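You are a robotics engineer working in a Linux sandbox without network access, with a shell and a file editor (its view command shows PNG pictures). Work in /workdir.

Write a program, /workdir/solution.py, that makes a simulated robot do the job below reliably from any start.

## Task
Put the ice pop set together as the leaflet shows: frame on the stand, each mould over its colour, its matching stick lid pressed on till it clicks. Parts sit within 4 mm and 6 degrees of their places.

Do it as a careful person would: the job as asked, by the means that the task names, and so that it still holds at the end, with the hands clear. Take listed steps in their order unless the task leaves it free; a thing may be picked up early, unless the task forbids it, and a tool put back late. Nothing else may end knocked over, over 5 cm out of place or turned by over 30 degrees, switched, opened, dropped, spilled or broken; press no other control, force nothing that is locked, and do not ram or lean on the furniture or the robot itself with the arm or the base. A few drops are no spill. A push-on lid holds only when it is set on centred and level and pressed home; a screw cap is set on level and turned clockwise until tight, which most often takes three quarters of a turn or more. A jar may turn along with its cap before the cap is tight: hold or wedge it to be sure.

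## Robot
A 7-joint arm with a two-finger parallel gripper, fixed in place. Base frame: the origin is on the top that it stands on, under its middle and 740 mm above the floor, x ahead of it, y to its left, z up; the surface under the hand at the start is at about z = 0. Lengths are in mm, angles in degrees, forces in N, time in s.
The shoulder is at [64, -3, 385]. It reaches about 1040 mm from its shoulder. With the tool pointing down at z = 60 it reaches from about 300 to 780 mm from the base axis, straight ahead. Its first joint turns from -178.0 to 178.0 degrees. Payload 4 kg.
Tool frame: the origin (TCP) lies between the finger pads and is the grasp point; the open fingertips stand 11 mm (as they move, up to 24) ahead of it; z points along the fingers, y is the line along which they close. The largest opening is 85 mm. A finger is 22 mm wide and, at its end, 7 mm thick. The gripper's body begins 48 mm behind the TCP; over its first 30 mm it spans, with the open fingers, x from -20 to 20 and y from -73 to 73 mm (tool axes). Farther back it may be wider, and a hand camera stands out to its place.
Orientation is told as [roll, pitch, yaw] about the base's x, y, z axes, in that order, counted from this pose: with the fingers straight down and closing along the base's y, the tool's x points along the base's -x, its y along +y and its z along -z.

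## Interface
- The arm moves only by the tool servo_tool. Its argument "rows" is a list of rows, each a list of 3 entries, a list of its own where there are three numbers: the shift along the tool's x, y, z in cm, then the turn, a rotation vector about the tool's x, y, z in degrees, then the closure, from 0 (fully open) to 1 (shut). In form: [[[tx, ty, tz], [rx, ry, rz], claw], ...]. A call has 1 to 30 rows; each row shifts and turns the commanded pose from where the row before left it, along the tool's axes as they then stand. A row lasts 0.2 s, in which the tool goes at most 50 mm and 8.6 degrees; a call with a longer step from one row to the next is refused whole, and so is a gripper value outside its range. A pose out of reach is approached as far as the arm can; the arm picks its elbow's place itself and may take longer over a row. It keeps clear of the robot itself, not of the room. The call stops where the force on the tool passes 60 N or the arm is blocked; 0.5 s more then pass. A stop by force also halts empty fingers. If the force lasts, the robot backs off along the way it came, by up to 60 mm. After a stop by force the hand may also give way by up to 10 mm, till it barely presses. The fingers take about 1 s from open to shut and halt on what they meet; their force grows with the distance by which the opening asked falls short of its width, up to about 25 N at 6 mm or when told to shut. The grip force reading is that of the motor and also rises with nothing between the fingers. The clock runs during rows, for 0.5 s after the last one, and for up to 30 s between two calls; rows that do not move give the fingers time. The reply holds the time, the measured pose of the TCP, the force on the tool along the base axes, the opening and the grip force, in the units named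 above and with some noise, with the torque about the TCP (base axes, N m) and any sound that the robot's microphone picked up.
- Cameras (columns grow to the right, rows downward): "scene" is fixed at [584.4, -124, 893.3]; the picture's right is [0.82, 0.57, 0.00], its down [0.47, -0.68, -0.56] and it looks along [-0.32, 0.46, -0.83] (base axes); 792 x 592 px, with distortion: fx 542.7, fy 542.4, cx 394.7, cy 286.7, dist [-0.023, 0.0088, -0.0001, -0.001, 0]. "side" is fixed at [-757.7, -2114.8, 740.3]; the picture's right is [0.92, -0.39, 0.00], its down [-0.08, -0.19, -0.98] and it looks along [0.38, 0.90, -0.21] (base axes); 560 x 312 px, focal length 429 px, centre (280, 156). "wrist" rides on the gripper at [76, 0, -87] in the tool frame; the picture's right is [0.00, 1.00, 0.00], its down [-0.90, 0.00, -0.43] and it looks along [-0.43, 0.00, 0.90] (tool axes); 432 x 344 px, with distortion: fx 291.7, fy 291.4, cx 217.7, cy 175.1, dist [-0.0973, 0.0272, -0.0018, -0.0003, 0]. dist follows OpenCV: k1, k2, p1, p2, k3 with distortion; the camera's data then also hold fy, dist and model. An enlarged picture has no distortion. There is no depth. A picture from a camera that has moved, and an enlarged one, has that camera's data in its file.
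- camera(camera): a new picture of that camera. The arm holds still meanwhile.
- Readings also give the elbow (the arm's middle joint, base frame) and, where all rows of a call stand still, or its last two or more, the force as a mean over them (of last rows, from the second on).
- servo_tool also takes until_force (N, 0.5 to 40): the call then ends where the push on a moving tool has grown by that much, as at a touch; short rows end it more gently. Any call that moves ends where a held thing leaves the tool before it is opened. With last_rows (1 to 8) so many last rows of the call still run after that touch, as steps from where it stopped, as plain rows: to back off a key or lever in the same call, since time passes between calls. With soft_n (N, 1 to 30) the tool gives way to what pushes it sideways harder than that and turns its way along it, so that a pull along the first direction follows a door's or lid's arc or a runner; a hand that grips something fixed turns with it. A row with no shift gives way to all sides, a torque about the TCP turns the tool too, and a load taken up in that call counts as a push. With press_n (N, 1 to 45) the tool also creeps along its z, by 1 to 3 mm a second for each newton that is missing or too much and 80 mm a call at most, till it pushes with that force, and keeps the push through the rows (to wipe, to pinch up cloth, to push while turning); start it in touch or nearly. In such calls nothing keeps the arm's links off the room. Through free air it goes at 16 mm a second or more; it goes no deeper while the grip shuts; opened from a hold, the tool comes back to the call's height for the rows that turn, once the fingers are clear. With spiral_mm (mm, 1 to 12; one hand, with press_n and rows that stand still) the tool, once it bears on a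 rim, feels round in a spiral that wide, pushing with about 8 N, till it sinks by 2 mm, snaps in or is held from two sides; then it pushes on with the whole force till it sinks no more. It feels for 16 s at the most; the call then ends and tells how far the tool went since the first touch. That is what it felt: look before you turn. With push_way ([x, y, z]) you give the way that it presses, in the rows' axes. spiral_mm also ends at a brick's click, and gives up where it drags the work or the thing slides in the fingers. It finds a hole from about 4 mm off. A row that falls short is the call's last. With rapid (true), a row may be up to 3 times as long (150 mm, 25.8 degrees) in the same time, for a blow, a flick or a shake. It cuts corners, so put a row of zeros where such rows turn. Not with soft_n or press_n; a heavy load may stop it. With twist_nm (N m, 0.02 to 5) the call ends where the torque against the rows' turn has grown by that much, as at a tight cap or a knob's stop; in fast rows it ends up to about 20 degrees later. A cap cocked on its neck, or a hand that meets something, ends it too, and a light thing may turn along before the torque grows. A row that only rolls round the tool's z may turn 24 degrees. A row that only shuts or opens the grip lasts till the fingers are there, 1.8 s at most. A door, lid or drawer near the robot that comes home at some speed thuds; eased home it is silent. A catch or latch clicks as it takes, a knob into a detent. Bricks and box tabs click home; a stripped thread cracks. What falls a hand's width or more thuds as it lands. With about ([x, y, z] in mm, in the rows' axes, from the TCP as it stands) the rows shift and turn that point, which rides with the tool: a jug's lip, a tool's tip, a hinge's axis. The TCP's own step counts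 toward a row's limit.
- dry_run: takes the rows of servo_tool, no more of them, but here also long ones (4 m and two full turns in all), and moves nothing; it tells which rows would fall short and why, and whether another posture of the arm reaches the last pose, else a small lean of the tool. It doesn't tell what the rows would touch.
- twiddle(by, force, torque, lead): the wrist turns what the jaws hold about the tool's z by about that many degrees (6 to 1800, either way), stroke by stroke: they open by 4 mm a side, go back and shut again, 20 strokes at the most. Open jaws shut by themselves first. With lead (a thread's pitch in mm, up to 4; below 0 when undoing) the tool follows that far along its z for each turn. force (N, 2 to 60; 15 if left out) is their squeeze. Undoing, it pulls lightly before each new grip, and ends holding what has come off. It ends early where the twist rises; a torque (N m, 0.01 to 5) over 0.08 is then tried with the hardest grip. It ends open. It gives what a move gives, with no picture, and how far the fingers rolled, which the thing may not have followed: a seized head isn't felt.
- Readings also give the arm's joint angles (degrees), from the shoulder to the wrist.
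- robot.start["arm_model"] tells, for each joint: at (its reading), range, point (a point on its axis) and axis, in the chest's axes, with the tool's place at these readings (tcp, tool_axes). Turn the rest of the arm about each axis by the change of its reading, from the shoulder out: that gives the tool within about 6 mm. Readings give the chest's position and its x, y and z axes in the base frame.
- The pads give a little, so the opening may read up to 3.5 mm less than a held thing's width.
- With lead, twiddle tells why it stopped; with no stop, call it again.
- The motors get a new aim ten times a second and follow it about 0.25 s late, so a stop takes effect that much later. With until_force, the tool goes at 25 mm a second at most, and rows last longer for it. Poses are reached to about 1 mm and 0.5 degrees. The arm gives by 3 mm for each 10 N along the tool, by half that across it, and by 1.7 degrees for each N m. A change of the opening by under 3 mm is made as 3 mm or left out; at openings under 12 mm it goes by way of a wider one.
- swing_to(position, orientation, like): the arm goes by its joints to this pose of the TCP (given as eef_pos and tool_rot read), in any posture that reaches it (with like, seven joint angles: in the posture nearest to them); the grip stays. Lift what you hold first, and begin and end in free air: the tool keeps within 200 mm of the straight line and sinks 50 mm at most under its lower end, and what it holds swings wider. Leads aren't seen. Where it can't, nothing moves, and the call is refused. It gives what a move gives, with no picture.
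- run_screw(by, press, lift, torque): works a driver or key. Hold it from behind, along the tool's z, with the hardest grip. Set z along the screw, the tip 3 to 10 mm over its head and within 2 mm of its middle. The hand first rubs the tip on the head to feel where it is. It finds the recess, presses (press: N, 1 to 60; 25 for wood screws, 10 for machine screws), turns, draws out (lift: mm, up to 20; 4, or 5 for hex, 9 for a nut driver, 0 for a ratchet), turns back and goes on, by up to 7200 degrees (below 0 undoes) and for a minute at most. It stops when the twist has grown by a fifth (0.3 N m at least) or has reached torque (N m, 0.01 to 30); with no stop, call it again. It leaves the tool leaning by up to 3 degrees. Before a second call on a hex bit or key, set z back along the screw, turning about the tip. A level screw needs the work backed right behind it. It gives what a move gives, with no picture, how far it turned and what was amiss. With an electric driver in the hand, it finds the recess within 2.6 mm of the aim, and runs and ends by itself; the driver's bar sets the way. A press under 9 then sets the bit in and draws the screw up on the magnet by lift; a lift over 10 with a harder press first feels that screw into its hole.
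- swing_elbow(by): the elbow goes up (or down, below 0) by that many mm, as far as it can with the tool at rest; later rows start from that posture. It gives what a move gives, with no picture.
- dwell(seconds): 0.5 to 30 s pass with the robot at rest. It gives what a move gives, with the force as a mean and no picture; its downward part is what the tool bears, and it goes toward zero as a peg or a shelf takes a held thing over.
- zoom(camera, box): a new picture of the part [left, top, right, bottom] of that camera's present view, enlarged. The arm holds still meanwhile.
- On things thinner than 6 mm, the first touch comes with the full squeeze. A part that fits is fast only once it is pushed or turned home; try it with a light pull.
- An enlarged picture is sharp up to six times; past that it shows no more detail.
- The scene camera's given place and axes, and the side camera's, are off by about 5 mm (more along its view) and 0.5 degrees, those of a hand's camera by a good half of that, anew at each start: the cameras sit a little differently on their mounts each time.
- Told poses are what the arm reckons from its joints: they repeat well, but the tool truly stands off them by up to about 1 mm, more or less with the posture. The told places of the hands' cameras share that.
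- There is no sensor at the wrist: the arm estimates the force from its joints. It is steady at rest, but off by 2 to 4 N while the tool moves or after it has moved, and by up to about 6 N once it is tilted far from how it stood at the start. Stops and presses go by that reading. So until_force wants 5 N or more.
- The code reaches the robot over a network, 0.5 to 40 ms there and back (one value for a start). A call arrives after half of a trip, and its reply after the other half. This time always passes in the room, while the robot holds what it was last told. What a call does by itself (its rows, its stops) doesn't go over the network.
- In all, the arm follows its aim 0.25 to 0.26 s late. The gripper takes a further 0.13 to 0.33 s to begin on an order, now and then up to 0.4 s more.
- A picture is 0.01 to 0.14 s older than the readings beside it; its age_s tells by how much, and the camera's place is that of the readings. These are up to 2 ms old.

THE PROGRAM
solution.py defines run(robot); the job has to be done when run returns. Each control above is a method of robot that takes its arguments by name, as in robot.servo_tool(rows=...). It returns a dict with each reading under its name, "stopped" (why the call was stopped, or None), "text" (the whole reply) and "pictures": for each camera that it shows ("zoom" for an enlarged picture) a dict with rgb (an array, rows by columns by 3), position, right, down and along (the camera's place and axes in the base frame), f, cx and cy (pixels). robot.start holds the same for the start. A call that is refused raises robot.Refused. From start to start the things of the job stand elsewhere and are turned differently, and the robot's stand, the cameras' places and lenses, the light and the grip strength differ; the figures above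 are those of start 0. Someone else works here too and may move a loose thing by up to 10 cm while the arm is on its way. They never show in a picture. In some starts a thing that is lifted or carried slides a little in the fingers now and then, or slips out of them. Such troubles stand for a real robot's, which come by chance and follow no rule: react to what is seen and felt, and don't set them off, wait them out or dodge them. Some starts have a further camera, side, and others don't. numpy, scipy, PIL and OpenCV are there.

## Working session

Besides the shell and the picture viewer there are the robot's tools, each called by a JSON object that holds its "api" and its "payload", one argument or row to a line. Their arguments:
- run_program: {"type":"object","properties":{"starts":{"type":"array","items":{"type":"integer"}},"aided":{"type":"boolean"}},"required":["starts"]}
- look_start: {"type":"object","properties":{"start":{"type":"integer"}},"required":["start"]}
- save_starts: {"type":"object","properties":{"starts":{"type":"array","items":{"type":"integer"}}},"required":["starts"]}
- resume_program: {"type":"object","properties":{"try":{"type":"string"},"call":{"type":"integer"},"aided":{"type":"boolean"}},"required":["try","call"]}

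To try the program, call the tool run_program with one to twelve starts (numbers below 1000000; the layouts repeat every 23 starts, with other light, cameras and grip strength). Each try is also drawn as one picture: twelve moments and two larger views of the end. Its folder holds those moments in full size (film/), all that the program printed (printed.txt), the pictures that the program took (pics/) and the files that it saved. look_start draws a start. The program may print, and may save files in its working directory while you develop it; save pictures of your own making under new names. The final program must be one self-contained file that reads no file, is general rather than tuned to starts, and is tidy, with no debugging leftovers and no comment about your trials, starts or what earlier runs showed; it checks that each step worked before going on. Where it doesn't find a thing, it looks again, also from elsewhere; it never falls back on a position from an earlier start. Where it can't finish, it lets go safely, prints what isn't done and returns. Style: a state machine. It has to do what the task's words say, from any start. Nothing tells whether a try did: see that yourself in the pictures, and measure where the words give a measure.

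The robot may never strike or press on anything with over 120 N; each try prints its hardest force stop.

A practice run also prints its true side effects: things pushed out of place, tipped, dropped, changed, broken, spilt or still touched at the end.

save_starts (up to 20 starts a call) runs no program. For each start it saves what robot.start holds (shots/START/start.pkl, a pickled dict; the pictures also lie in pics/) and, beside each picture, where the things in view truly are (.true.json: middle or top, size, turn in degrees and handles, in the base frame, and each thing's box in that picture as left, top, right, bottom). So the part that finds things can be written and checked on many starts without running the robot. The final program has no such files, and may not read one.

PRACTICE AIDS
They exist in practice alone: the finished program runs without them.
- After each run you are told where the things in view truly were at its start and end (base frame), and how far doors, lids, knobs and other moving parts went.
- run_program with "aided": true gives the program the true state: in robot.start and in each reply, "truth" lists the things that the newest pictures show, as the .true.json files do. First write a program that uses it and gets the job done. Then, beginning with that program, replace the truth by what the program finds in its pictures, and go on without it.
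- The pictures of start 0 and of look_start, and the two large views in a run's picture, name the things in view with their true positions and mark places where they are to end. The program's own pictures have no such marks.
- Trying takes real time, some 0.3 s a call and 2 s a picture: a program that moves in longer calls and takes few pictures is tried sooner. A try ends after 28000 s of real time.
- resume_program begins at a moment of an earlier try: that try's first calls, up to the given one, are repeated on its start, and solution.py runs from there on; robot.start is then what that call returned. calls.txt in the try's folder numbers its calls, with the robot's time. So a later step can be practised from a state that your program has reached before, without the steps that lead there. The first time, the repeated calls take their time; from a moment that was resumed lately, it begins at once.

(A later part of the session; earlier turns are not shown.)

{"api": "run_program", "payload": {
  "starts": [4001,4002,4003,4004,4005,4006,4007,4008,4009,4010,4011,4012],
  "aided": false
}}

```text
start 4001: the program ran to its end; ended at 404 s after 400 calls; force stops 0; side effects: none; picture: runs/028_start4001/film.png
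truly, at the start (base frame, mm): white frame middle [455.0, 370.0, 34.0], turned -90.0 degrees; red pop mould middle [303.0, 536.0, 57.0], turned 92.0 degrees; orange pop mould middle [209.0, 530.0, 57.0], turned -160.0 degrees; yellow pop mould middle [497.0, 601.0, 57.0], turned 51.0 degrees; green pop mould middle [421.0, 768.0, 57.0], turned -90.0 degrees; blue pop mould middle [495.0, 666.0, 57.0], turned -162.0 degrees; purple pop mould middle [237.0, 598.0, 57.0], turned -13.0 degrees; red stick lid middle [295.0, 50.0, 66.0], turned -90.0 degrees; orange stick lid middle [445.0, 135.0, 66.0], turned -90.0 degrees; yellow stick lid middle [370.0, 135.0, 66.0], turned -90.0 degrees; green stick lid middle [445.0, 50.0, 66.0], turned -90.0 degrees; blue stick lid middle [295.0, 135.0, 66.0], turned -90.0 degrees; purple stick lid middle [370.0, 50.0, 66.0], turned -90.0 degrees; steel stand middle [275.0, 370.0, 43.0], turned -90.0 degrees; grey prep board middle [350.0, 370.0, 36.0], turned -90.0 degrees
truly, at the end (base frame, mm): white frame middle [276.0, 371.0, 72.0], turned -90.0 degrees; red pop mould middle [312.0, 438.0, 65.0], turned 90.0 degrees; orange pop mould middle [312.0, 371.0, 65.0], turned -90.0 degrees; yellow pop mould middle [312.0, 302.0, 65.0], turned 90.0 degrees; green pop mould middle [241.0, 440.0, 65.0], turned -90.0 degrees; blue pop mould middle [239.0, 370.0, 65.0], turned -90.0 degrees; purple pop mould middle [239.0, 302.0, 65.0], turned 90.0 degrees; red stick lid middle [312.0, 438.0, 94.0], turned -90.0 degrees; orange stick lid middle [312.0, 371.0, 94.0], turned -90.0 degrees; yellow stick lid middle [312.0, 302.0, 94.0], turned -90.0 degrees; green stick lid middle [241.0, 440.0, 94.0], turned -90.0 degrees; blue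 stick lid middle [239.0, 370.0, 94.0], turned -90.0 degrees; purple stick lid middle [239.0, 302.0, 94.0], turned -90.0 degrees; steel stand middle [275.0, 370.0, 43.0], turned -90.0 degrees; grey prep board middle [350.0, 370.0, 36.0], turned -90.0 degrees
The ice pop set is put together.

start 4002: the program ran to its end; ended at 596 s after 492 calls; force stops 0; side effects: none; picture: runs/028_start4002/film.png
truly, at the start (base frame, mm): white frame middle [455.0, 320.0, 34.0], turned -90.0 degrees; red pop mould middle [327.0, 703.0, 57.0], turned -78.0 degrees; orange pop mould middle [235.0, 512.0, 57.0], turned 136.0 degrees; yellow pop mould middle [415.0, 614.0, 57.0], turned 114.0 degrees; green pop mould middle [448.0, 789.0, 11.0], turned -9.0 degrees; blue pop mould middle [481.0, 707.0, 57.0], turned -123.0 degrees; purple pop mould middle [263.0, 709.0, 57.0], turned -65.0 degrees; red stick lid middle [295.0, 0.0, 66.0], turned -90.0 degrees; orange stick lid middle [445.0, 85.0, 66.0], turned -90.0 degrees; yellow stick lid middle [370.0, 85.0, 66.0], turned -90.0 degrees; green stick lid middle [445.0, 0.0, 66.0], turned -90.0 degrees; blue stick lid middle [295.0, 85.0, 66.0], turned -90.0 degrees; purple stick lid middle [370.0, 0.0, 66.0], turned -90.0 degrees; steel stand middle [275.0, 320.0, 43.0], turned -90.0 degrees; grey prep board middle [350.0, 320.0, 36.0], turned -90.0 degrees
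truly, at the end (base frame, mm): white frame middle [275.0, 320.0, 72.0], turned -90.0 degrees; red pop mould middle [312.0, 388.0, 65.0], turned -90.0 degrees; orange pop mould middle [310.0, 321.0, 65.0], turned 90.0 degrees; yellow pop mould middle [311.0, 253.0, 65.0], turned 90.0 degrees; green pop mould middle [238.0, 388.0, 65.0], turned -90.0 degrees; blue pop mould middle [239.0, 321.0, 65.0], turned -90.0 degrees; purple pop mould middle [239.0, 253.0, 65.0], turned -90.0 degrees; red stick lid middle [312.0, 388.0, 94.0], turned -90.0 degrees; orange stick lid middle [310.0, 321.0, 94.0], turned -90.0 degrees; yellow stick lid middle [311.0, 253.0, 94.0], turned -90.0 degrees; green stick lid middle [238.0, 388.0, 94.0], turned 90.0 degrees; blue stick lid middle [239.0, 321.0, 94.0], turned -90.0 degrees; purple stick lid middle [239.0, 253.0, 94.0], turned 90.0 degrees; steel stand middle [275.0, 320.0, 43.0], turned -90.0 degrees; grey prep board middle [350.0, 320.0, 36.0], turned -90.0 degrees; leaflet middle [645.0, 332.0, 133.0], turned -91.0 degrees
The ice pop set is put together.

start 4003: the program ran to its end; ended at 420 s after 356 calls; force stops 0; side effects: none; picture: runs/028_start4003/film.png
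truly, at the start (base frame, mm): white frame middle [455.0, 220.0, 34.0], turned -90.0 degrees; red pop mould middle [592.0, 547.0, 11.0], turned 100.0 degrees; orange pop mould middle [277.0, 380.0, 57.0], turned 122.0 degrees; yellow pop mould middle [521.0, 481.0, 57.0], turned 66.0 degrees; green pop mould middle [369.0, 611.0, 57.0], turned -172.0 degrees; blue pop mould middle [339.0, 499.0, 57.0], turned 120.0 degrees; purple pop mould middle [256.0, 600.0, 57.0], turned 110.0 degrees; red stick lid middle [295.0, -100.0, 66.0], turned -90.0 degrees; orange stick lid middle [445.0, -15.0, 66.0], turned -90.0 degrees; yellow stick lid middle [370.0, -15.0, 66.0], turned -90.0 degrees; green stick lid middle [445.0, -100.0, 66.0], turned -90.0 degrees; blue stick lid middle [295.0, -15.0, 66.0], turned -90.0 degrees; purple stick lid middle [370.0, -100.0, 66.0], turned -90.0 degrees; leaflet middle [665.0, 276.0, 133.0], turned -90.0 degrees; grey prep board middle [350.0, 220.0, 36.0], turned -90.0 degrees; steel stand middle [275.0, 220.0, 43.0], turned -90.0 degrees
truly, at the end (base frame, mm): white frame middle [276.0, 221.0, 72.0], turned -90.0 degrees; red pop mould middle [311.0, 289.0, 65.0], turned 90.0 degrees; orange pop mould middle [312.0, 222.0, 65.0], turned 90.0 degrees; yellow pop mould middle [312.0, 153.0, 65.0], turned 90.0 degrees; green pop mould middle [241.0, 290.0, 65.0], turned -90.0 degrees; blue pop mould middle [238.0, 221.0, 65.0], turned 90.0 degrees; purple pop mould middle [240.0, 154.0, 65.0], turned 90.0 degrees; red stick lid middle [311.0, 289.0, 94.0], turned 90.0 degrees; orange stick lid middle [312.0, 222.0, 94.0], turned 90.0 degrees; yellow stick lid middle [312.0, 153.0, 94.0], turned 90.0 degrees; green stick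 lid middle [241.0, 290.0, 94.0], turned 90.0 degrees; blue stick lid middle [238.0, 221.0, 94.0], turned -90.0 degrees; purple stick lid middle [240.0, 154.0, 94.0], turned 90.0 degrees; steel stand middle [275.0, 220.0, 43.0], turned -90.0 degrees; grey prep board middle [350.0, 220.0, 36.0], turned -90.0 degrees; leaflet middle [665.0, 276.0, 133.0], turned -90.0 degrees
The ice pop set is put together.

start 4004: the program ran to its end; ended at 387 s after 361 calls; force stops 0; side effects: none; picture: runs/028_start4004/film.png
truly, at the start (base frame, mm): white frame middle [405.0, 370.0, 34.0], turned -90.0 degrees; red pop mould middle [469.0, 727.0, 57.0], turned -34.0 degrees; orange pop mould middle [184.0, 673.0, 57.0], turned 129.0 degrees; yellow pop mould middle [435.0, 629.0, 57.0], turned -4.0 degrees; green pop mould middle [357.0, 665.0, 57.0], turned 91.0 degrees; blue pop mould middle [353.0, 741.0, 57.0], turned -107.0 degrees; purple pop mould middle [168.0, 527.0, 57.0], turned 72.0 degrees; red stick lid middle [245.0, 50.0, 66.0], turned -90.0 degrees; orange stick lid middle [395.0, 135.0, 66.0], turned -90.0 degrees; yellow stick lid middle [320.0, 135.0, 66.0], turned -90.0 degrees; green stick lid middle [395.0, 50.0, 66.0], turned -90.0 degrees; blue stick lid middle [245.0, 135.0, 66.0], turned -90.0 degrees; purple stick lid middle [320.0, 50.0, 66.0], turned -90.0 degrees; steel stand middle [225.0, 370.0, 43.0], turned -90.0 degrees; grey prep board middle [300.0, 370.0, 36.0], turned -90.0 degrees; leaflet middle [596.0, 462.0, 133.0], turned -90.0 degrees
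truly, at the end (base frame, mm): white frame middle [225.0, 371.0, 72.0], turned -90.0 degrees; red pop mould middle [262.0, 439.0, 65.0], turned -90.0 degrees; orange pop mould middle [261.0, 370.0, 65.0], turned 90.0 degrees; yellow pop mould middle [261.0, 302.0, 65.0], turned 90.0 degrees; green pop mould middle [191.0, 440.0, 65.0], turned 90.0 degrees; blue pop mould middle [190.0, 370.0, 65.0], turned -89.0 degrees; purple pop mould middle [189.0, 304.0, 65.0], turned 90.0 degrees; red stick lid middle [262.0, 439.0, 94.0], turned -90.0 degrees; orange stick lid middle [261.0, 370.0, 94.0], turned -90.0 degrees; yellow stick lid middle [261.0, 302.0, 94.0], turned -91.0 degrees; green stick lid middle [191.0, 440.0, 94.0], turned -90.0 degrees; blue stick lid middle [190.0, 370.0, 94.0], turned -90.0 degrees; purple stick lid middle [189.0, 304.0, 94.0], turned -90.0 degrees; steel stand middle [225.0, 370.0, 43.0], turned -90.0 degrees; grey prep board middle [300.0, 370.0, 36.0], turned -90.0 degrees; leaflet middle [596.0, 462.0, 133.0], turned -90.0 degrees
The ice pop set is put together.

start 4005: the program ran to its end; ended at 364 s after 325 calls; force stops 0; side effects: none; picture: runs/028_start4005/film.png
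truly, at the start (base frame, mm): white frame middle [455.0, 220.0, 34.0], turned -90.0 degrees; red pop mould middle [370.0, 455.0, 57.0], turned -90.0 degrees; orange pop mould middle [196.0, 472.0, 57.0], turned -137.0 degrees; yellow pop mould middle [526.0, 459.0, 57.0], turned 162.0 degrees; green pop mould middle [438.0, 601.0, 57.0], turned -74.0 degrees; blue pop mould middle [336.0, 617.0, 57.0], turned 61.0 degrees; purple pop mould middle [261.0, 617.0, 57.0], turned -142.0 degrees; red stick lid middle [295.0, -100.0, 66.0], turned -90.0 degrees; orange stick lid middle [445.0, -15.0, 66.0], turned -90.0 degrees; yellow stick lid middle [370.0, -15.0, 66.0], turned -90.0 degrees; green stick lid middle [445.0, -100.0, 66.0], turned -90.0 degrees; blue stick lid middle [295.0, -15.0, 66.0], turned -90.0 degrees; purple stick lid middle [370.0, -100.0, 66.0], turned -90.0 degrees; leaflet middle [663.0, 221.0, 133.0], turned -89.0 degrees; grey prep board middle [350.0, 220.0, 36.0], turned -90.0 degrees
truly, at the end (base frame, mm): white frame middle [276.0, 221.0, 72.0], turned -90.0 degrees; red pop mould middle [313.0, 289.0, 65.0], turned -90.0 degrees; orange pop mould middle [311.0, 222.0, 65.0], turned -90.0 degrees; yellow pop mould middle [311.0, 154.0, 65.0], turned -90.0 degrees; green pop mould middle [239.0, 290.0, 65.0], turned -90.0 degrees; blue pop mould middle [239.0, 220.0, 65.0], turned 90.0 degrees; purple pop mould middle [240.0, 153.0, 65.0], turned -90.0 degrees; red stick lid middle [313.0, 289.0, 94.0], turned 90.0 degrees; orange stick lid middle [311.0, 222.0, 94.0], turned 90.0 degrees; yellow stick lid middle [311.0, 154.0, 94.0], turned 89.0 degrees; green stick lid middle [239.0, 290.0, 94.0], turned 90.0 degrees; blue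 stick lid middle [239.0, 220.0, 94.0], turned -90.0 degrees; purple stick lid middle [240.0, 153.0, 94.0], turned 89.0 degrees; steel stand middle [275.0, 220.0, 43.0], turned -90.0 degrees; grey prep board middle [350.0, 220.0, 36.0], turned -90.0 degrees; leaflet middle [663.0, 221.0, 133.0], turned -89.0 degrees
The ice pop set is put together.

start 4006: the program ran to its end; ended at 413 s after 378 calls; force stops 0; side effects: none; picture: runs/028_start4006/film.png
truly, at the start (base frame, mm): white frame middle [455.0, 320.0, 34.0], turned -90.0 degrees; red pop mould middle [495.0, 581.0, 57.0], turned 102.0 degrees; orange pop mould middle [252.0, 543.0, 57.0], turned 88.0 degrees; yellow pop mould middle [506.0, 647.0, 57.0], turned 100.0 degrees; green pop mould middle [384.0, 689.0, 57.0], turned 23.0 degrees; blue pop mould middle [466.0, 699.0, 57.0], turned -174.0 degrees; purple pop mould middle [219.0, 599.0, 57.0], turned 166.0 degrees; red stick lid middle [295.0, 0.0, 66.0], turned -90.0 degrees; orange stick lid middle [445.0, 85.0, 66.0], turned -90.0 degrees; yellow stick lid middle [370.0, 85.0, 66.0], turned -90.0 degrees; green stick lid middle [445.0, 0.0, 66.0], turned -90.0 degrees; blue stick lid middle [295.0, 85.0, 66.0], turned -90.0 degrees; purple stick lid middle [370.0, 0.0, 66.0], turned -90.0 degrees; leaflet middle [654.0, 337.0, 133.0], turned -91.0 degrees; grey prep board middle [350.0, 320.0, 36.0], turned -90.0 degrees; steel stand middle [275.0, 320.0, 43.0], turned -90.0 degrees
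truly, at the end (base frame, mm): white frame middle [275.0, 320.0, 72.0], turned -90.0 degrees; red pop mould middle [312.0, 390.0, 65.0], turned 90.0 degrees; orange pop mould middle [312.0, 321.0, 65.0], turned 90.0 degrees; yellow pop mould middle [312.0, 252.0, 65.0], turned 90.0 degrees; green pop mould middle [239.0, 387.0, 65.0], turned 90.0 degrees; blue pop mould middle [239.0, 319.0, 65.0], turned 90.0 degrees; purple pop mould middle [238.0, 251.0, 65.0], turned 90.0 degrees; red stick lid middle [312.0, 390.0, 94.0], turned -90.0 degrees; orange stick lid middle [312.0, 321.0, 94.0], turned -89.0 degrees; yellow stick lid middle [312.0, 252.0, 94.0], turned -89.0 degrees; green stick lid middle [239.0, 387.0, 94.0], turned 91.0 degrees; blue stick lid middle [239.0, 319.0, 94.0], turned -89.0 degrees; purple stick lid middle [238.0, 251.0, 94.0], turned -90.0 degrees; steel stand middle [275.0, 320.0, 43.0], turned -90.0 degrees; grey prep board middle [350.0, 320.0, 36.0], turned -90.0 degrees; leaflet middle [654.0, 337.0, 133.0], turned -91.0 degrees
The ice pop set is put together.

start 4007: the program ran to its end; ended at 371 s after 323 calls; force stops 0; side effects: none; picture: runs/028_start4007/film.png
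truly, at the start (base frame, mm): white frame middle [455.0, 220.0, 34.0], turned -90.0 degrees; red pop mould middle [306.0, 590.0, 57.0], turned 127.0 degrees; orange pop mould middle [215.0, 435.0, 57.0], turned -158.0 degrees; yellow pop mould middle [445.0, 621.0, 57.0], turned 80.0 degrees; green pop mould middle [518.0, 502.0, 57.0], turned -166.0 degrees; blue pop mould middle [372.0, 591.0, 57.0], turned -166.0 degrees; purple pop mould middle [227.0, 513.0, 57.0], turned 2.0 degrees; red stick lid middle [295.0, -100.0, 66.0], turned -90.0 degrees; orange stick lid middle [445.0, -15.0, 66.0], turned -90.0 degrees; yellow stick lid middle [370.0, -15.0, 66.0], turned -90.0 degrees; green stick lid middle [445.0, -100.0, 66.0], turned -90.0 degrees; blue stick lid middle [295.0, -15.0, 66.0], turned -90.0 degrees; purple stick lid middle [370.0, -100.0, 66.0], turned -90.0 degrees; steel stand middle [275.0, 220.0, 43.0], turned -90.0 degrees
truly, at the end (base frame, mm): white frame middle [275.0, 221.0, 72.0], turned -90.0 degrees; red pop mould middle [311.0, 290.0, 65.0], turned 90.0 degrees; orange pop mould middle [311.0, 222.0, 65.0], turned -89.0 degrees; yellow pop mould middle [312.0, 153.0, 65.0], turned 91.0 degrees; green pop mould middle [239.0, 289.0, 65.0], turned -90.0 degrees; blue pop mould middle [239.0, 222.0, 65.0], turned -90.0 degrees; purple pop mould middle [239.0, 153.0, 65.0], turned 91.0 degrees; red stick lid middle [311.0, 290.0, 94.0], turned 91.0 degrees; orange stick lid middle [311.0, 222.0, 94.0], turned 91.0 degrees; yellow stick lid middle [312.0, 153.0, 94.0], turned 91.0 degrees; green stick lid middle [239.0, 289.0, 94.0], turned 91.0 degrees; blue stick lid middle [239.0, 222.0, 94.0], turned -90.0 degrees; purple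 stick lid middle [239.0, 153.0, 94.0], turned 91.0 degrees; steel stand middle [275.0, 220.0, 43.0], turned -90.0 degrees; grey prep board middle [350.0, 220.0, 36.0], turned -90.0 degrees; leaflet middle [659.0, 181.0, 133.0], turned -88.0 degrees
The ice pop set is put together.

start 4008: the program ran to its end; ended at 437 s after 393 calls; force stops 0; side effects: none; picture: runs/028_start4008/film.png
truly, at the start (base frame, mm): white frame middle [619.0, 46.0, 34.0], turned -135.0 degrees; red pop mould middle [725.0, 272.0, 57.0], turned -135.0 degrees; orange pop mould middle [603.0, 393.0, 57.0], turned 62.0 degrees; yellow pop mould middle [635.0, 269.0, 57.0], turned 35.0 degrees; green pop mould middle [788.0, 433.0, 57.0], turned 29.0 degrees; blue pop mould middle [964.0, 189.0, 11.0], turned 58.0 degrees; purple pop mould middle [672.0, 325.0, 57.0], turned -135.0 degrees; red stick lid middle [279.0, -67.0, 66.0], turned -135.0 degrees; orange stick lid middle [445.0, -113.0, 66.0], turned -135.0 degrees; yellow stick lid middle [392.0, -60.0, 66.0], turned -135.0 degrees; green stick lid middle [385.0, -173.0, 66.0], turned -135.0 degrees; blue stick lid middle [339.0, -7.0, 66.0], turned -135.0 degrees; purple stick lid middle [332.0, -120.0, 66.0], turned -135.0 degrees; steel stand middle [491.0, 173.0, 43.0], turned -135.0 degrees; grey prep board middle [544.0, 120.0, 36.0], turned -135.0 degrees
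truly, at the end (base frame, mm): white frame middle [491.0, 172.0, 72.0], turned -135.0 degrees; red pop mould middle [565.0, 192.0, 65.0], turned -135.0 degrees; orange pop mould middle [517.0, 148.0, 65.0], turned 45.0 degrees; yellow pop mould middle [469.0, 99.0, 65.0], turned 45.0 degrees; green pop mould middle [515.0, 244.0, 65.0], turned 44.0 degrees; blue pop mould middle [466.0, 198.0, 65.0], turned -135.0 degrees; purple pop mould middle [419.0, 150.0, 65.0], turned -135.0 degrees; red stick lid middle [565.0, 192.0, 94.0], turned -136.0 degrees; orange stick lid middle [517.0, 148.0, 94.0], turned -135.0 degrees; yellow stick lid middle [469.0, 99.0, 94.0], turned -135.0 degrees; green stick lid middle [515.0, 244.0, 94.0], turned -135.0 degrees; blue stick lid middle [466.0, 198.0, 94.0], turned -135.0 degrees; purple stick lid middle [419.0, 150.0, 94.0], turned -135.0 degrees; steel stand middle [491.0, 172.0, 43.0], turned -135.0 degrees; grey prep board middle [545.0, 120.0, 36.0], turned -135.0 degrees
The ice pop set is put together.

start 4009: the program ran to its end; ended at 356 s after 350 calls; force stops 0; side effects: none; picture: runs/028_start4009/film.png
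truly, at the start (base frame, mm): white frame middle [455.0, 370.0, 34.0], turned -90.0 degrees; red pop mould middle [370.0, 605.0, 57.0], turned -90.0 degrees; orange pop mould middle [259.0, 690.0, 57.0], turned -120.0 degrees; yellow pop mould middle [466.0, 760.0, 57.0], turned 22.0 degrees; green pop mould middle [345.0, 774.0, 57.0], turned 165.0 degrees; blue pop mould middle [502.0, 681.0, 57.0], turned -146.0 degrees; purple pop mould middle [205.0, 539.0, 57.0], turned 130.0 degrees; red stick lid middle [295.0, 50.0, 66.0], turned -90.0 degrees; orange stick lid middle [445.0, 135.0, 66.0], turned -90.0 degrees; yellow stick lid middle [370.0, 135.0, 66.0], turned -90.0 degrees; green stick lid middle [445.0, 50.0, 66.0], turned -90.0 degrees; blue stick lid middle [295.0, 135.0, 66.0], turned -90.0 degrees; purple stick lid middle [370.0, 50.0, 66.0], turned -90.0 degrees; grey prep board middle [350.0, 370.0, 36.0], turned -90.0 degrees; leaflet middle [663.0, 392.0, 133.0], turned -90.0 degrees
truly, at the end (base frame, mm): white frame middle [275.0, 369.0, 72.0], turned -90.0 degrees; red pop mould middle [310.0, 437.0, 65.0], turned -90.0 degrees; orange pop mould middle [312.0, 371.0, 65.0], turned -90.0 degrees; yellow pop mould middle [310.0, 301.0, 65.0], turned 90.0 degrees; green pop mould middle [239.0, 436.0, 65.0], turned 91.0 degrees; blue pop mould middle [238.0, 369.0, 65.0], turned -90.0 degrees; purple pop mould middle [238.0, 303.0, 65.0], turned 90.0 degrees; red stick lid middle [310.0, 437.0, 94.0], turned -90.0 degrees; orange stick lid middle [312.0, 371.0, 94.0], turned -90.0 degrees; yellow stick lid middle [310.0, 301.0, 94.0], turned -90.0 degrees; green stick lid middle [239.0, 436.0, 94.0], turned -89.0 degrees; blue stick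 lid middle [238.0, 369.0, 94.0], turned -90.0 degrees; purple stick lid middle [238.0, 303.0, 94.0], turned -90.0 degrees; steel stand middle [275.0, 370.0, 43.0], turned -90.0 degrees; grey prep board middle [350.0, 370.0, 36.0], turned -90.0 degrees
The ice pop set is put together.

start 4010: the program ran to its end; ended at 452 s after 378 calls; force stops 0; side effects: none; picture: runs/028_start4010/film.png
truly, at the start (base frame, mm): white frame middle [455.0, 220.0, 34.0], turned -90.0 degrees; red pop mould middle [400.0, 690.0, 11.0], turned 7.0 degrees; orange pop mould middle [207.0, 474.0, 57.0], turned -93.0 degrees; yellow pop mould middle [472.0, 571.0, 57.0], turned -71.0 degrees; green pop mould middle [517.0, 503.0, 57.0], turned 38.0 degrees; blue pop mould middle [327.0, 691.0, 21.0], turned 98.0 degrees; purple pop mould middle [261.0, 394.0, 57.0], turned 110.0 degrees; red stick lid middle [295.0, -100.0, 66.0], turned -90.0 degrees; orange stick lid middle [445.0, -15.0, 66.0], turned -90.0 degrees; yellow stick lid middle [370.0, -15.0, 66.0], turned -90.0 degrees; green stick lid middle [445.0, -100.0, 66.0], turned -90.0 degrees; blue stick lid middle [295.0, -15.0, 66.0], turned -90.0 degrees; purple stick lid middle [370.0, -100.0, 66.0], turned -90.0 degrees; grey prep board middle [350.0, 220.0, 36.0], turned -90.0 degrees; leaflet middle [657.0, 112.0, 133.0], turned -91.0 degrees; steel stand middle [275.0, 220.0, 43.0], turned -90.0 degrees
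truly, at the end (base frame, mm): white frame middle [275.0, 221.0, 72.0], turned -90.0 degrees; red pop mould middle [311.0, 288.0, 65.0], turned -90.0 degrees; orange pop mould middle [312.0, 220.0, 65.0], turned -89.0 degrees; yellow pop mould middle [312.0, 152.0, 65.0], turned -89.0 degrees; green pop mould middle [239.0, 288.0, 65.0], turned 90.0 degrees; blue pop mould middle [238.0, 221.0, 65.0], turned -90.0 degrees; purple pop mould middle [240.0, 153.0, 65.0], turned 90.0 degrees; red stick lid middle [311.0, 288.0, 94.0], turned 90.0 degrees; orange stick lid middle [312.0, 220.0, 94.0], turned 91.0 degrees; yellow stick lid middle [312.0, 152.0, 94.0], turned 91.0 degrees; green stick lid middle [239.0, 288.0, 94.0], turned 91.0 degrees; blue stick lid middle [238.0, 221.0, 94.0], turned -89.0 degrees; purple stick lid middle [240.0, 153.0, 94.0], turned 91.0 degrees; steel stand middle [275.0, 220.0, 43.0], turned -90.0 degrees; grey prep board middle [350.0, 220.0, 36.0], turned -90.0 degrees; leaflet middle [657.0, 112.0, 133.0], turned -91.0 degrees
The ice pop set is put together.

start 4011: the program ran to its end; ended at 520 s after 431 calls; force stops 0; side effects: none; picture: runs/028_start4011/film.png
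truly, at the start (base frame, mm): white frame middle [455.0, 320.0, 34.0], turned -90.0 degrees; red pop mould middle [311.0, 706.0, 57.0], turned 56.0 degrees; orange pop mould middle [244.0, 683.0, 57.0], turned -45.0 degrees; yellow pop mould middle [608.0, 542.0, 11.0], turned 82.0 degrees; green pop mould middle [336.0, 618.0, 57.0], turned 77.0 degrees; blue pop mould middle [422.0, 790.0, 11.0], turned 174.0 degrees; purple pop mould middle [204.0, 550.0, 57.0], turned -67.0 degrees; red stick lid middle [295.0, 0.0, 66.0], turned -90.0 degrees; orange stick lid middle [445.0, 85.0, 66.0], turned -90.0 degrees; yellow stick lid middle [370.0, 85.0, 66.0], turned -90.0 degrees; green stick lid middle [445.0, 0.0, 66.0], turned -90.0 degrees; blue stick lid middle [295.0, 85.0, 66.0], turned -90.0 degrees; purple stick lid middle [370.0, 0.0, 66.0], turned -90.0 degrees; leaflet middle [660.0, 261.0, 133.0], turned -91.0 degrees; grey prep board middle [350.0, 320.0, 36.0], turned -90.0 degrees; steel stand middle [275.0, 320.0, 43.0], turned -90.0 degrees
truly, at the end (base frame, mm): white frame middle [275.0, 320.0, 72.0], turned -90.0 degrees; red pop mould middle [312.0, 389.0, 65.0], turned 90.0 degrees; orange pop mould middle [311.0, 319.0, 65.0], turned -90.0 degrees; yellow pop mould middle [310.0, 251.0, 65.0], turned 90.0 degrees; green pop mould middle [240.0, 387.0, 65.0], turned 90.0 degrees; blue pop mould middle [239.0, 321.0, 65.0], turned 90.0 degrees; purple pop mould middle [239.0, 251.0, 65.0], turned -90.0 degrees; red stick lid middle [312.0, 389.0, 94.0], turned -90.0 degrees; orange stick lid middle [311.0, 319.0, 94.0], turned -89.0 degrees; yellow stick lid middle [310.0, 251.0, 94.0], turned -90.0 degrees; green stick lid middle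 [240.0, 387.0, 94.0], turned 90.0 degrees; blue stick lid middle [239.0, 321.0, 94.0], turned -90.0 degrees; purple stick lid middle [239.0, 251.0, 94.0], turned -90.0 degrees; steel stand middle [275.0, 320.0, 43.0], turned -90.0 degrees; grey prep board middle [350.0, 320.0, 36.0], turned -90.0 degrees; leaflet middle [660.0, 261.0, 133.0], turned -91.0 degrees
The ice pop set is put together.

start 4012: the program ran to its end; ended at 487 s after 402 calls; force stops 0; side effects: none; picture: runs/028_start4012/film.png
truly, at the start (base frame, mm): white frame middle [455.0, 320.0, 34.0], turned -90.0 degrees; red pop mould middle [481.0, 580.0, 57.0], turned -97.0 degrees; orange pop mould middle [227.0, 550.0, 57.0], turned -20.0 degrees; yellow pop mould middle [333.0, 636.0, 57.0], turned 108.0 degrees; green pop mould middle [427.0, 789.0, 11.0], turned -169.0 degrees; blue pop mould middle [592.0, 647.0, 11.0], turned 82.0 degrees; purple pop mould middle [226.0, 697.0, 57.0], turned -44.0 degrees; red stick lid middle [295.0, 0.0, 66.0], turned -90.0 degrees; orange stick lid middle [445.0, 85.0, 66.0], turned -90.0 degrees; yellow stick lid middle [370.0, 85.0, 66.0], turned -90.0 degrees; green stick lid middle [445.0, 0.0, 66.0], turned -90.0 degrees; blue stick lid middle [295.0, 85.0, 66.0], turned -90.0 degrees; purple stick lid middle [370.0, 0.0, 66.0], turned -90.0 degrees; leaflet middle [660.0, 320.0, 133.0], turned -90.0 degrees; grey prep board middle [350.0, 320.0, 36.0], turned -90.0 degrees; steel stand middle [275.0, 320.0, 43.0], turned -90.0 degrees
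truly, at the end (base frame, mm): white frame middle [274.0, 321.0, 72.0], turned -90.0 degrees; red pop mould middle [311.0, 388.0, 65.0], turned -90.0 degrees; orange pop mould middle [309.0, 321.0, 65.0], turned -90.0 degrees; yellow pop mould middle [309.0, 252.0, 65.0], turned 90.0 degrees; green pop mould middle [238.0, 388.0, 65.0], turned 91.0 degrees; blue pop mould middle [238.0, 320.0, 65.0], turned 90.0 degrees; purple pop mould middle [238.0, 252.0, 65.0], turned -90.0 degrees; red stick lid middle [311.0, 388.0, 94.0], turned -89.0 degrees; orange stick lid middle [309.0, 321.0, 94.0], turned -89.0 degrees; yellow stick lid middle [309.0, 252.0, 94.0], turned -89.0 degrees; green stick lid middle [238.0, 388.0, 94.0], turned 91.0 degrees; blue stick lid middle [238.0, 320.0, 94.0], turned -89.0 degrees; purple stick lid middle [238.0, 252.0, 94.0], turned 91.0 degrees; steel stand middle [275.0, 320.0, 43.0], turned -90.0 degrees; grey prep board middle [350.0, 320.0, 36.0], turned -90.0 degrees; leaflet middle [660.0, 320.0, 133.0], turned -90.0 degrees
The ice pop set is put together.
```

```bash
cd /workdir; ls runs/028_start4008; for d in runs/028_*; do echo "== $d"; grep -E "review|^[a-z_]+:|Traceback|gone|!" $d/log.txt | cut -c1-200 | head -8; done
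```

```text
calls.txt
film
film.png
log.txt
pics
printed.txt
solution.py
views.pkl
== runs/028_start4001
      #153 ! stopped in row 2: it sank and bears again, or is held from two sides; the commanded pose is now the measured one {'the tool went since the first touch': [0.1, -1.4, -43.6]} [239.8, 363.0,
      #198 !  {'heard': 'snap'} [312.1, 302.1, 136.7] [-3.4, -3.6, 25.0] 12.1
      #214 ! stopped in row 8: the held thing left the tool; the commanded pose is now the measured one {'heard': 'thud'} [312.2, 371.1, 223.2] [0.6, -2.2, 0.5] 0.0
      #214 ! move off [-0.2 -0.6 -0.6] 0.3 joints [69.8, 31.7, 20.5, 102.2, -14.0, 48.4, 47.6] F [ 0.6 -2.2  0.5]
carry: stopped in row 8: the held thing left the tool
#221 224s cpu1 review stand [274.9 369.9  21.7   0.1   0.  -89.6] true None frame [275.4 370.4  71.8] y90.3 t0.0
      #252 !  {'heard': 'snap'} [318.3, 371.7, 139.0] [-2.3, -3.6, 17.3] 26.1
      #278 !  {'heard': 'snap'} [312.3, 439.6, 143.8] [-1.6, -3.2, 24.1] 12.1
== runs/028_start4002
      #232 !  {'heard': 'snap'} [311.5, 252.8, 137.4] [-3.7, -2.1, 22.8] 12.0
      #256 !  {'heard': 'snap'} [311.9, 321.2, 136.3] [-0.4, -2.6, 19.8] 12.0
      #278 !  {'heard': 'snap'} [313.2, 387.5, 138.6] [-0.9, -2.1, 12.1] 26.0
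      #301 !  {'heard': 'snap'} [240.2, 253.7, 137.1] [-1.0, -1.1, 15.2] 12.0
      #326 !  {'heard': 'snap'} [239.7, 321.3, 136.8] [-1.0, -4.4, 26.4] 12.0
      #342 ! stopped in row 18: the held thing left the tool; the commanded pose is now the measured one {'heard': 'thud'} [354.6, 292.1, 257.3] [-0.1, -0.2, -1.1] 0.0
      #342 ! move off [115.2 -97.4   0. ] 56.6 joints [60.7, 25.2, 22.2, 105.8, -11.7, 51.5, 0.7] F [-0.1 -0.2 -1.1]
carry: stopped in row 18: the held thing left the tool
== runs/028_start4003
      #229 !  {'heard': 'snap'} [312.4, 151.9, 136.4] [0.5, 1.0, 16.6] 12.1
      #252 !  {'heard': 'snap'} [313.0, 222.7, 136.4] [-1.9, -2.4, 15.0] 12.1
      #275 !  {'heard': 'snap'} [311.6, 289.4, 136.5] [-1.5, -1.3, 16.1] 12.1
      #298 !  {'heard': 'snap'} [240.0, 155.1, 139.5] [0.7, -2.9, 19.2] 12.1
      #317 ! stopped in row 15: the force on the tool changed by as much as was asked; the commanded pose now lies on the row's line, as far along as the tool got {'heard': 'snap'} [240.7, 222.1, 139.
      #341 !  {'heard': 'snap'} [240.9, 290.2, 136.6] [-0.9, -6.2, 23.5] 12.1
== runs/028_start4004
      #69 ! stopped in row 12: the held thing left the tool; the commanded pose is now the measured one {} [292.3, 330.3, 180.7] [-0.7, 1.3, 0.1] 0.0
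      #69 ! move off [30.6 31.   1.2] 11.9 joints [41.0, 28.0, -10.1, 124.1, -10.0, 17.2, 38.1] F [-0.7  1.3  0.1]
carry: stopped in row 12: the held thing left the tool
#76 91s cpu1 review stand [224.9 370.   22.2   0.    0.  -89.9] true None frame [224.5 370.6  72.4] y89.9 t0.0
      #166 ! stopped in row 2: it sank and bears again, or is held from two sides; the commanded pose is now the measured one {'the tool went since the first touch': [0.0, 0.5, -39.6]} [188.8, 303.6, 
      #226 !  {'heard': 'snap'} [261.7, 302.4, 136.6] [-0.8, -1.0, 15.0] 12.1
      #250 !  {'heard': 'snap'} [261.9, 371.3, 136.7] [-1.2, -2.7, 18.5] 12.1
      #275 !  {'heard': 'snap'} [262.1, 447.1, 140.4] [-1.4, -1.2, 20.3] 12.1
== runs/028_start4005
      #192 !  {'heard': 'snap'} [311.8, 153.5, 136.7] [-1.5, -2.0, 22.0] 12.0
      #216 !  {'heard': 'snap'} [311.2, 221.9, 136.7] [-0.9, -0.5, 21.1] 12.0
      #240 !  {'heard': 'snap'} [312.9, 289.8, 135.5] [-2.8, -0.8, 21.2] 12.0
      #264 !  {'heard': 'snap'} [240.1, 155.3, 139.0] [-0.3, -0.1, 25.6] 12.0
      #287 !  {'heard': 'snap'} [243.5, 220.8, 138.6] [-1.0, -1.8, 25.7] 26.1
      #310 !  {'heard': 'snap'} [239.5, 289.7, 137.2] [-1.0, -2.5, 17.4] 12.0
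== runs/028_start4006
      #133 ! stopped in row 2: it sank and bears again, or is held from two sides; the commanded pose is now the measured one {'the tool went since the first touch': [-1.8, -2.5, -43.6]} [238.7, 251.7
      #148 ! stopped in row 11: the held thing left the tool; the commanded pose is now the measured one {'heard': 'thud'} [244.0, 434.4, 205.3] [-0.4, -0.3, -1.6] 18.8
      #148 ! move off [ 10.6 113.3  -0.6] 30.7 joints [63.9, 33.6, -19.1, 108.1, 43.4, 40.5, -84.9] F [-0.4 -0.3 -1.6]
carry: stopped in row 11: the held thing left the tool
#155 180s cpu1 review stand [275.5 320.2  21.6   0.    0.  -89.7] true None frame [275.8 319.5  71.6] y90.4 t0.0
      #247 !  {'heard': 'snap'} [313.3, 253.0, 136.1] [-4.3, -0.1, 25.3] 12.0
      #271 !  {'heard': 'snap'} [312.1, 321.7, 136.5] [-2.6, -1.6, 22.9] 12.0
      #290 ! stopped in row 16: the force on the tool changed by as much as was asked; the commanded pose now lies on the row's line, as far along as the tool got {'heard': 'snap'} [313.4, 390.2, 139.
== runs/028_start4007
      #192 !  {'heard': 'snap'} [312.0, 153.4, 136.2] [-0.9, 0.4, 25.7] 11.9
      #216 !  {'heard': 'snap'} [312.6, 221.1, 136.4] [-0.2, 0.4, 24.1] 11.9
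      #240 !  {'heard': 'snap'} [311.6, 290.2, 137.1] [-0.2, -1.5, 22.8] 11.9
      #263 !  {'heard': 'snap'} [239.6, 155.9, 139.2] [0.8, 0.5, 19.6] 11.9
      #285 !  {'heard': 'snap'} [240.7, 222.0, 138.8] [-0.3, 1.9, 19.5] 25.9
      #308 !  {'heard': 'snap'} [238.9, 289.5, 137.6] [0.0, -0.6, 16.1] 11.9
== runs/028_start4008
      #113 !  {'the tool went since the first touch': [-0.1, -4.1, -0.2]} [564.5, 191.6, 107.2] [-1.2, 3.1, 6.3] 23.8
      #116 ! move off [-0.5 -2.4 -5.1] 0.0 joints [37.7, 46.0, 31.7, 95.8, -40.9, 42.5, 58.4] F [-0.54 -0.12 -0.8 ]
release: the arm did not get to its pose
#123 148s cpu1 review stand [ 491.7  173.4   22.3    0.    -0.  -134.9] true None frame [492.  171.6  72. ] y44.7 t0.1
      #162 ! stopped in row 1: the held thing left the tool; the commanded pose is now the measured one {} [971.6, 177.5, 23.4] [-0.3, 1.6, -1.2] 43.7
      #191 ! twisted [-51.7, 101.5, -69.0, 107.2, 16.1, -14.7, 87.5] [309.0, -329.9, 307.0]
      #254 !  {'heard': 'snap'} [471.1, 100.7, 136.3] [-3.5, -1.3, 19.0] 12.1
      #280 !  {'heard': 'snap'} [517.4, 148.9, 137.5] [-3.9, -1.8, 24.8] 12.1
== runs/028_start4009
      #216 !  {'heard': 'snap'} [310.5, 302.6, 136.2] [-0.3, -2.7, 19.0] 12.0
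      #240 !  {'heard': 'snap'} [312.7, 371.7, 136.4] [-1.2, 0.0, 18.5] 12.0
      #266 !  {'heard': 'snap'} [310.8, 440.5, 139.4] [-0.6, -2.8, 25.3] 12.0
      #291 !  {'heard': 'snap'} [239.2, 303.7, 137.1] [-1.3, -1.1, 25.7] 12.0
      #311 ! stopped in row 15: the force on the tool changed by as much as was asked; the commanded pose now lies on the row's line, as far along as the tool got {'heard': 'snap'} [238.3, 369.0, 137.
      #335 !  {'heard': 'snap'} [240.0, 437.9, 137.4] [0.3, -2.3, 16.8] 12.0
== runs/028_start4010
      #252 !  {'heard': 'snap'} [311.9, 151.8, 136.9] [-1.5, -0.7, 15.8] 12.0
      #275 !  {'heard': 'snap'} [311.1, 219.3, 137.1] [-2.0, -1.7, 16.0] 12.0
      #300 !  {'heard': 'snap'} [311.1, 288.2, 137.0] [-3.2, -0.5, 23.5] 12.0
      #320 ! stopped in row 15: the force on the tool changed by as much as was asked; the commanded pose now lies on the row's line, as far along as the tool got {'heard': 'snap'} [239.2, 153.5, 140.
      #339 ! stopped in row 15: the force on the tool changed by as much as was asked; the commanded pose now lies on the row's line, as far along as the tool got {'heard': 'snap'} [240.1, 221.6, 139.
      #363 !  {'heard': 'snap'} [238.7, 287.1, 136.3] [-0.3, -1.4, 21.0] 12.0
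== runs/028_start4011
      #252 !  {'the tool went since the first touch': [1.1, -3.1, 0.1]} [239.5, 386.3, 107.5] [0.9, -0.4, 9.6] 23.5
      #255 ! move off [-1.  -2.5 -5. ] 0.2 joints [67.9, 36.1, 4.5, 110.6, -5.3, 33.1, 30.9] F [ 0.54 -1.14  0.16]
release: the arm did not get to its pose
#262 346s cpu1 review stand [274.3 320.1  22.2   0.    0.1 -89.8] true None frame [275.4 319.8  72.4] y90.2 t0.0
      #293 !  {'heard': 'snap'} [311.3, 251.4, 137.7] [-1.2, -3.4, 23.9] 12.0
      #319 !  {'heard': 'snap'} [311.7, 320.1, 136.9] [-1.2, -4.2, 28.5] 12.0
      #343 !  {'heard': 'snap'} [311.3, 390.3, 138.9] [-2.0, -5.7, 23.6] 25.9
      #367 !  {'heard': 'snap'} [238.8, 250.9, 136.6] [0.3, -2.6, 24.5] 12.0
== runs/028_start4012
      #191 ! stopped in row 2: it sank and bears again, or is held from two sides; the commanded pose is now the measured one {'the tool went since the first touch': [-0.4, -1.9, -43.8]} [237.6, 319.4
      #250 ! stopped in row 2: it sank and bears again, or is held from two sides; the commanded pose is now the measured one {'the tool went since the first touch': [0.6, -2.5, -43.1]} [238.2, 386.5,
      #272 !  {'heard': 'snap'} [309.8, 252.6, 136.8] [-0.3, 1.4, 14.6] 12.0
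      #297 !  {'heard': 'snap'} [309.7, 322.5, 136.6] [-1.0, -1.0, 23.4] 12.0
      #320 !  {'heard': 'snap'} [311.9, 389.4, 138.9] [0.2, -0.7, 17.0] 26.0
      #344 !  {'heard': 'snap'} [238.8, 252.6, 137.2] [1.4, 0.2, 26.0] 12.0
      #367 !  {'heard': 'snap'} [237.5, 320.6, 137.1] [0.5, 0.7, 15.3] 12.0
      #387 ! stopped in row 15: the force on the tool changed by as much as was asked; the commanded pose now lies on the row's line, as far along as the tool got {'heard': 'snap'} [237.9, 388.0, 137.
```

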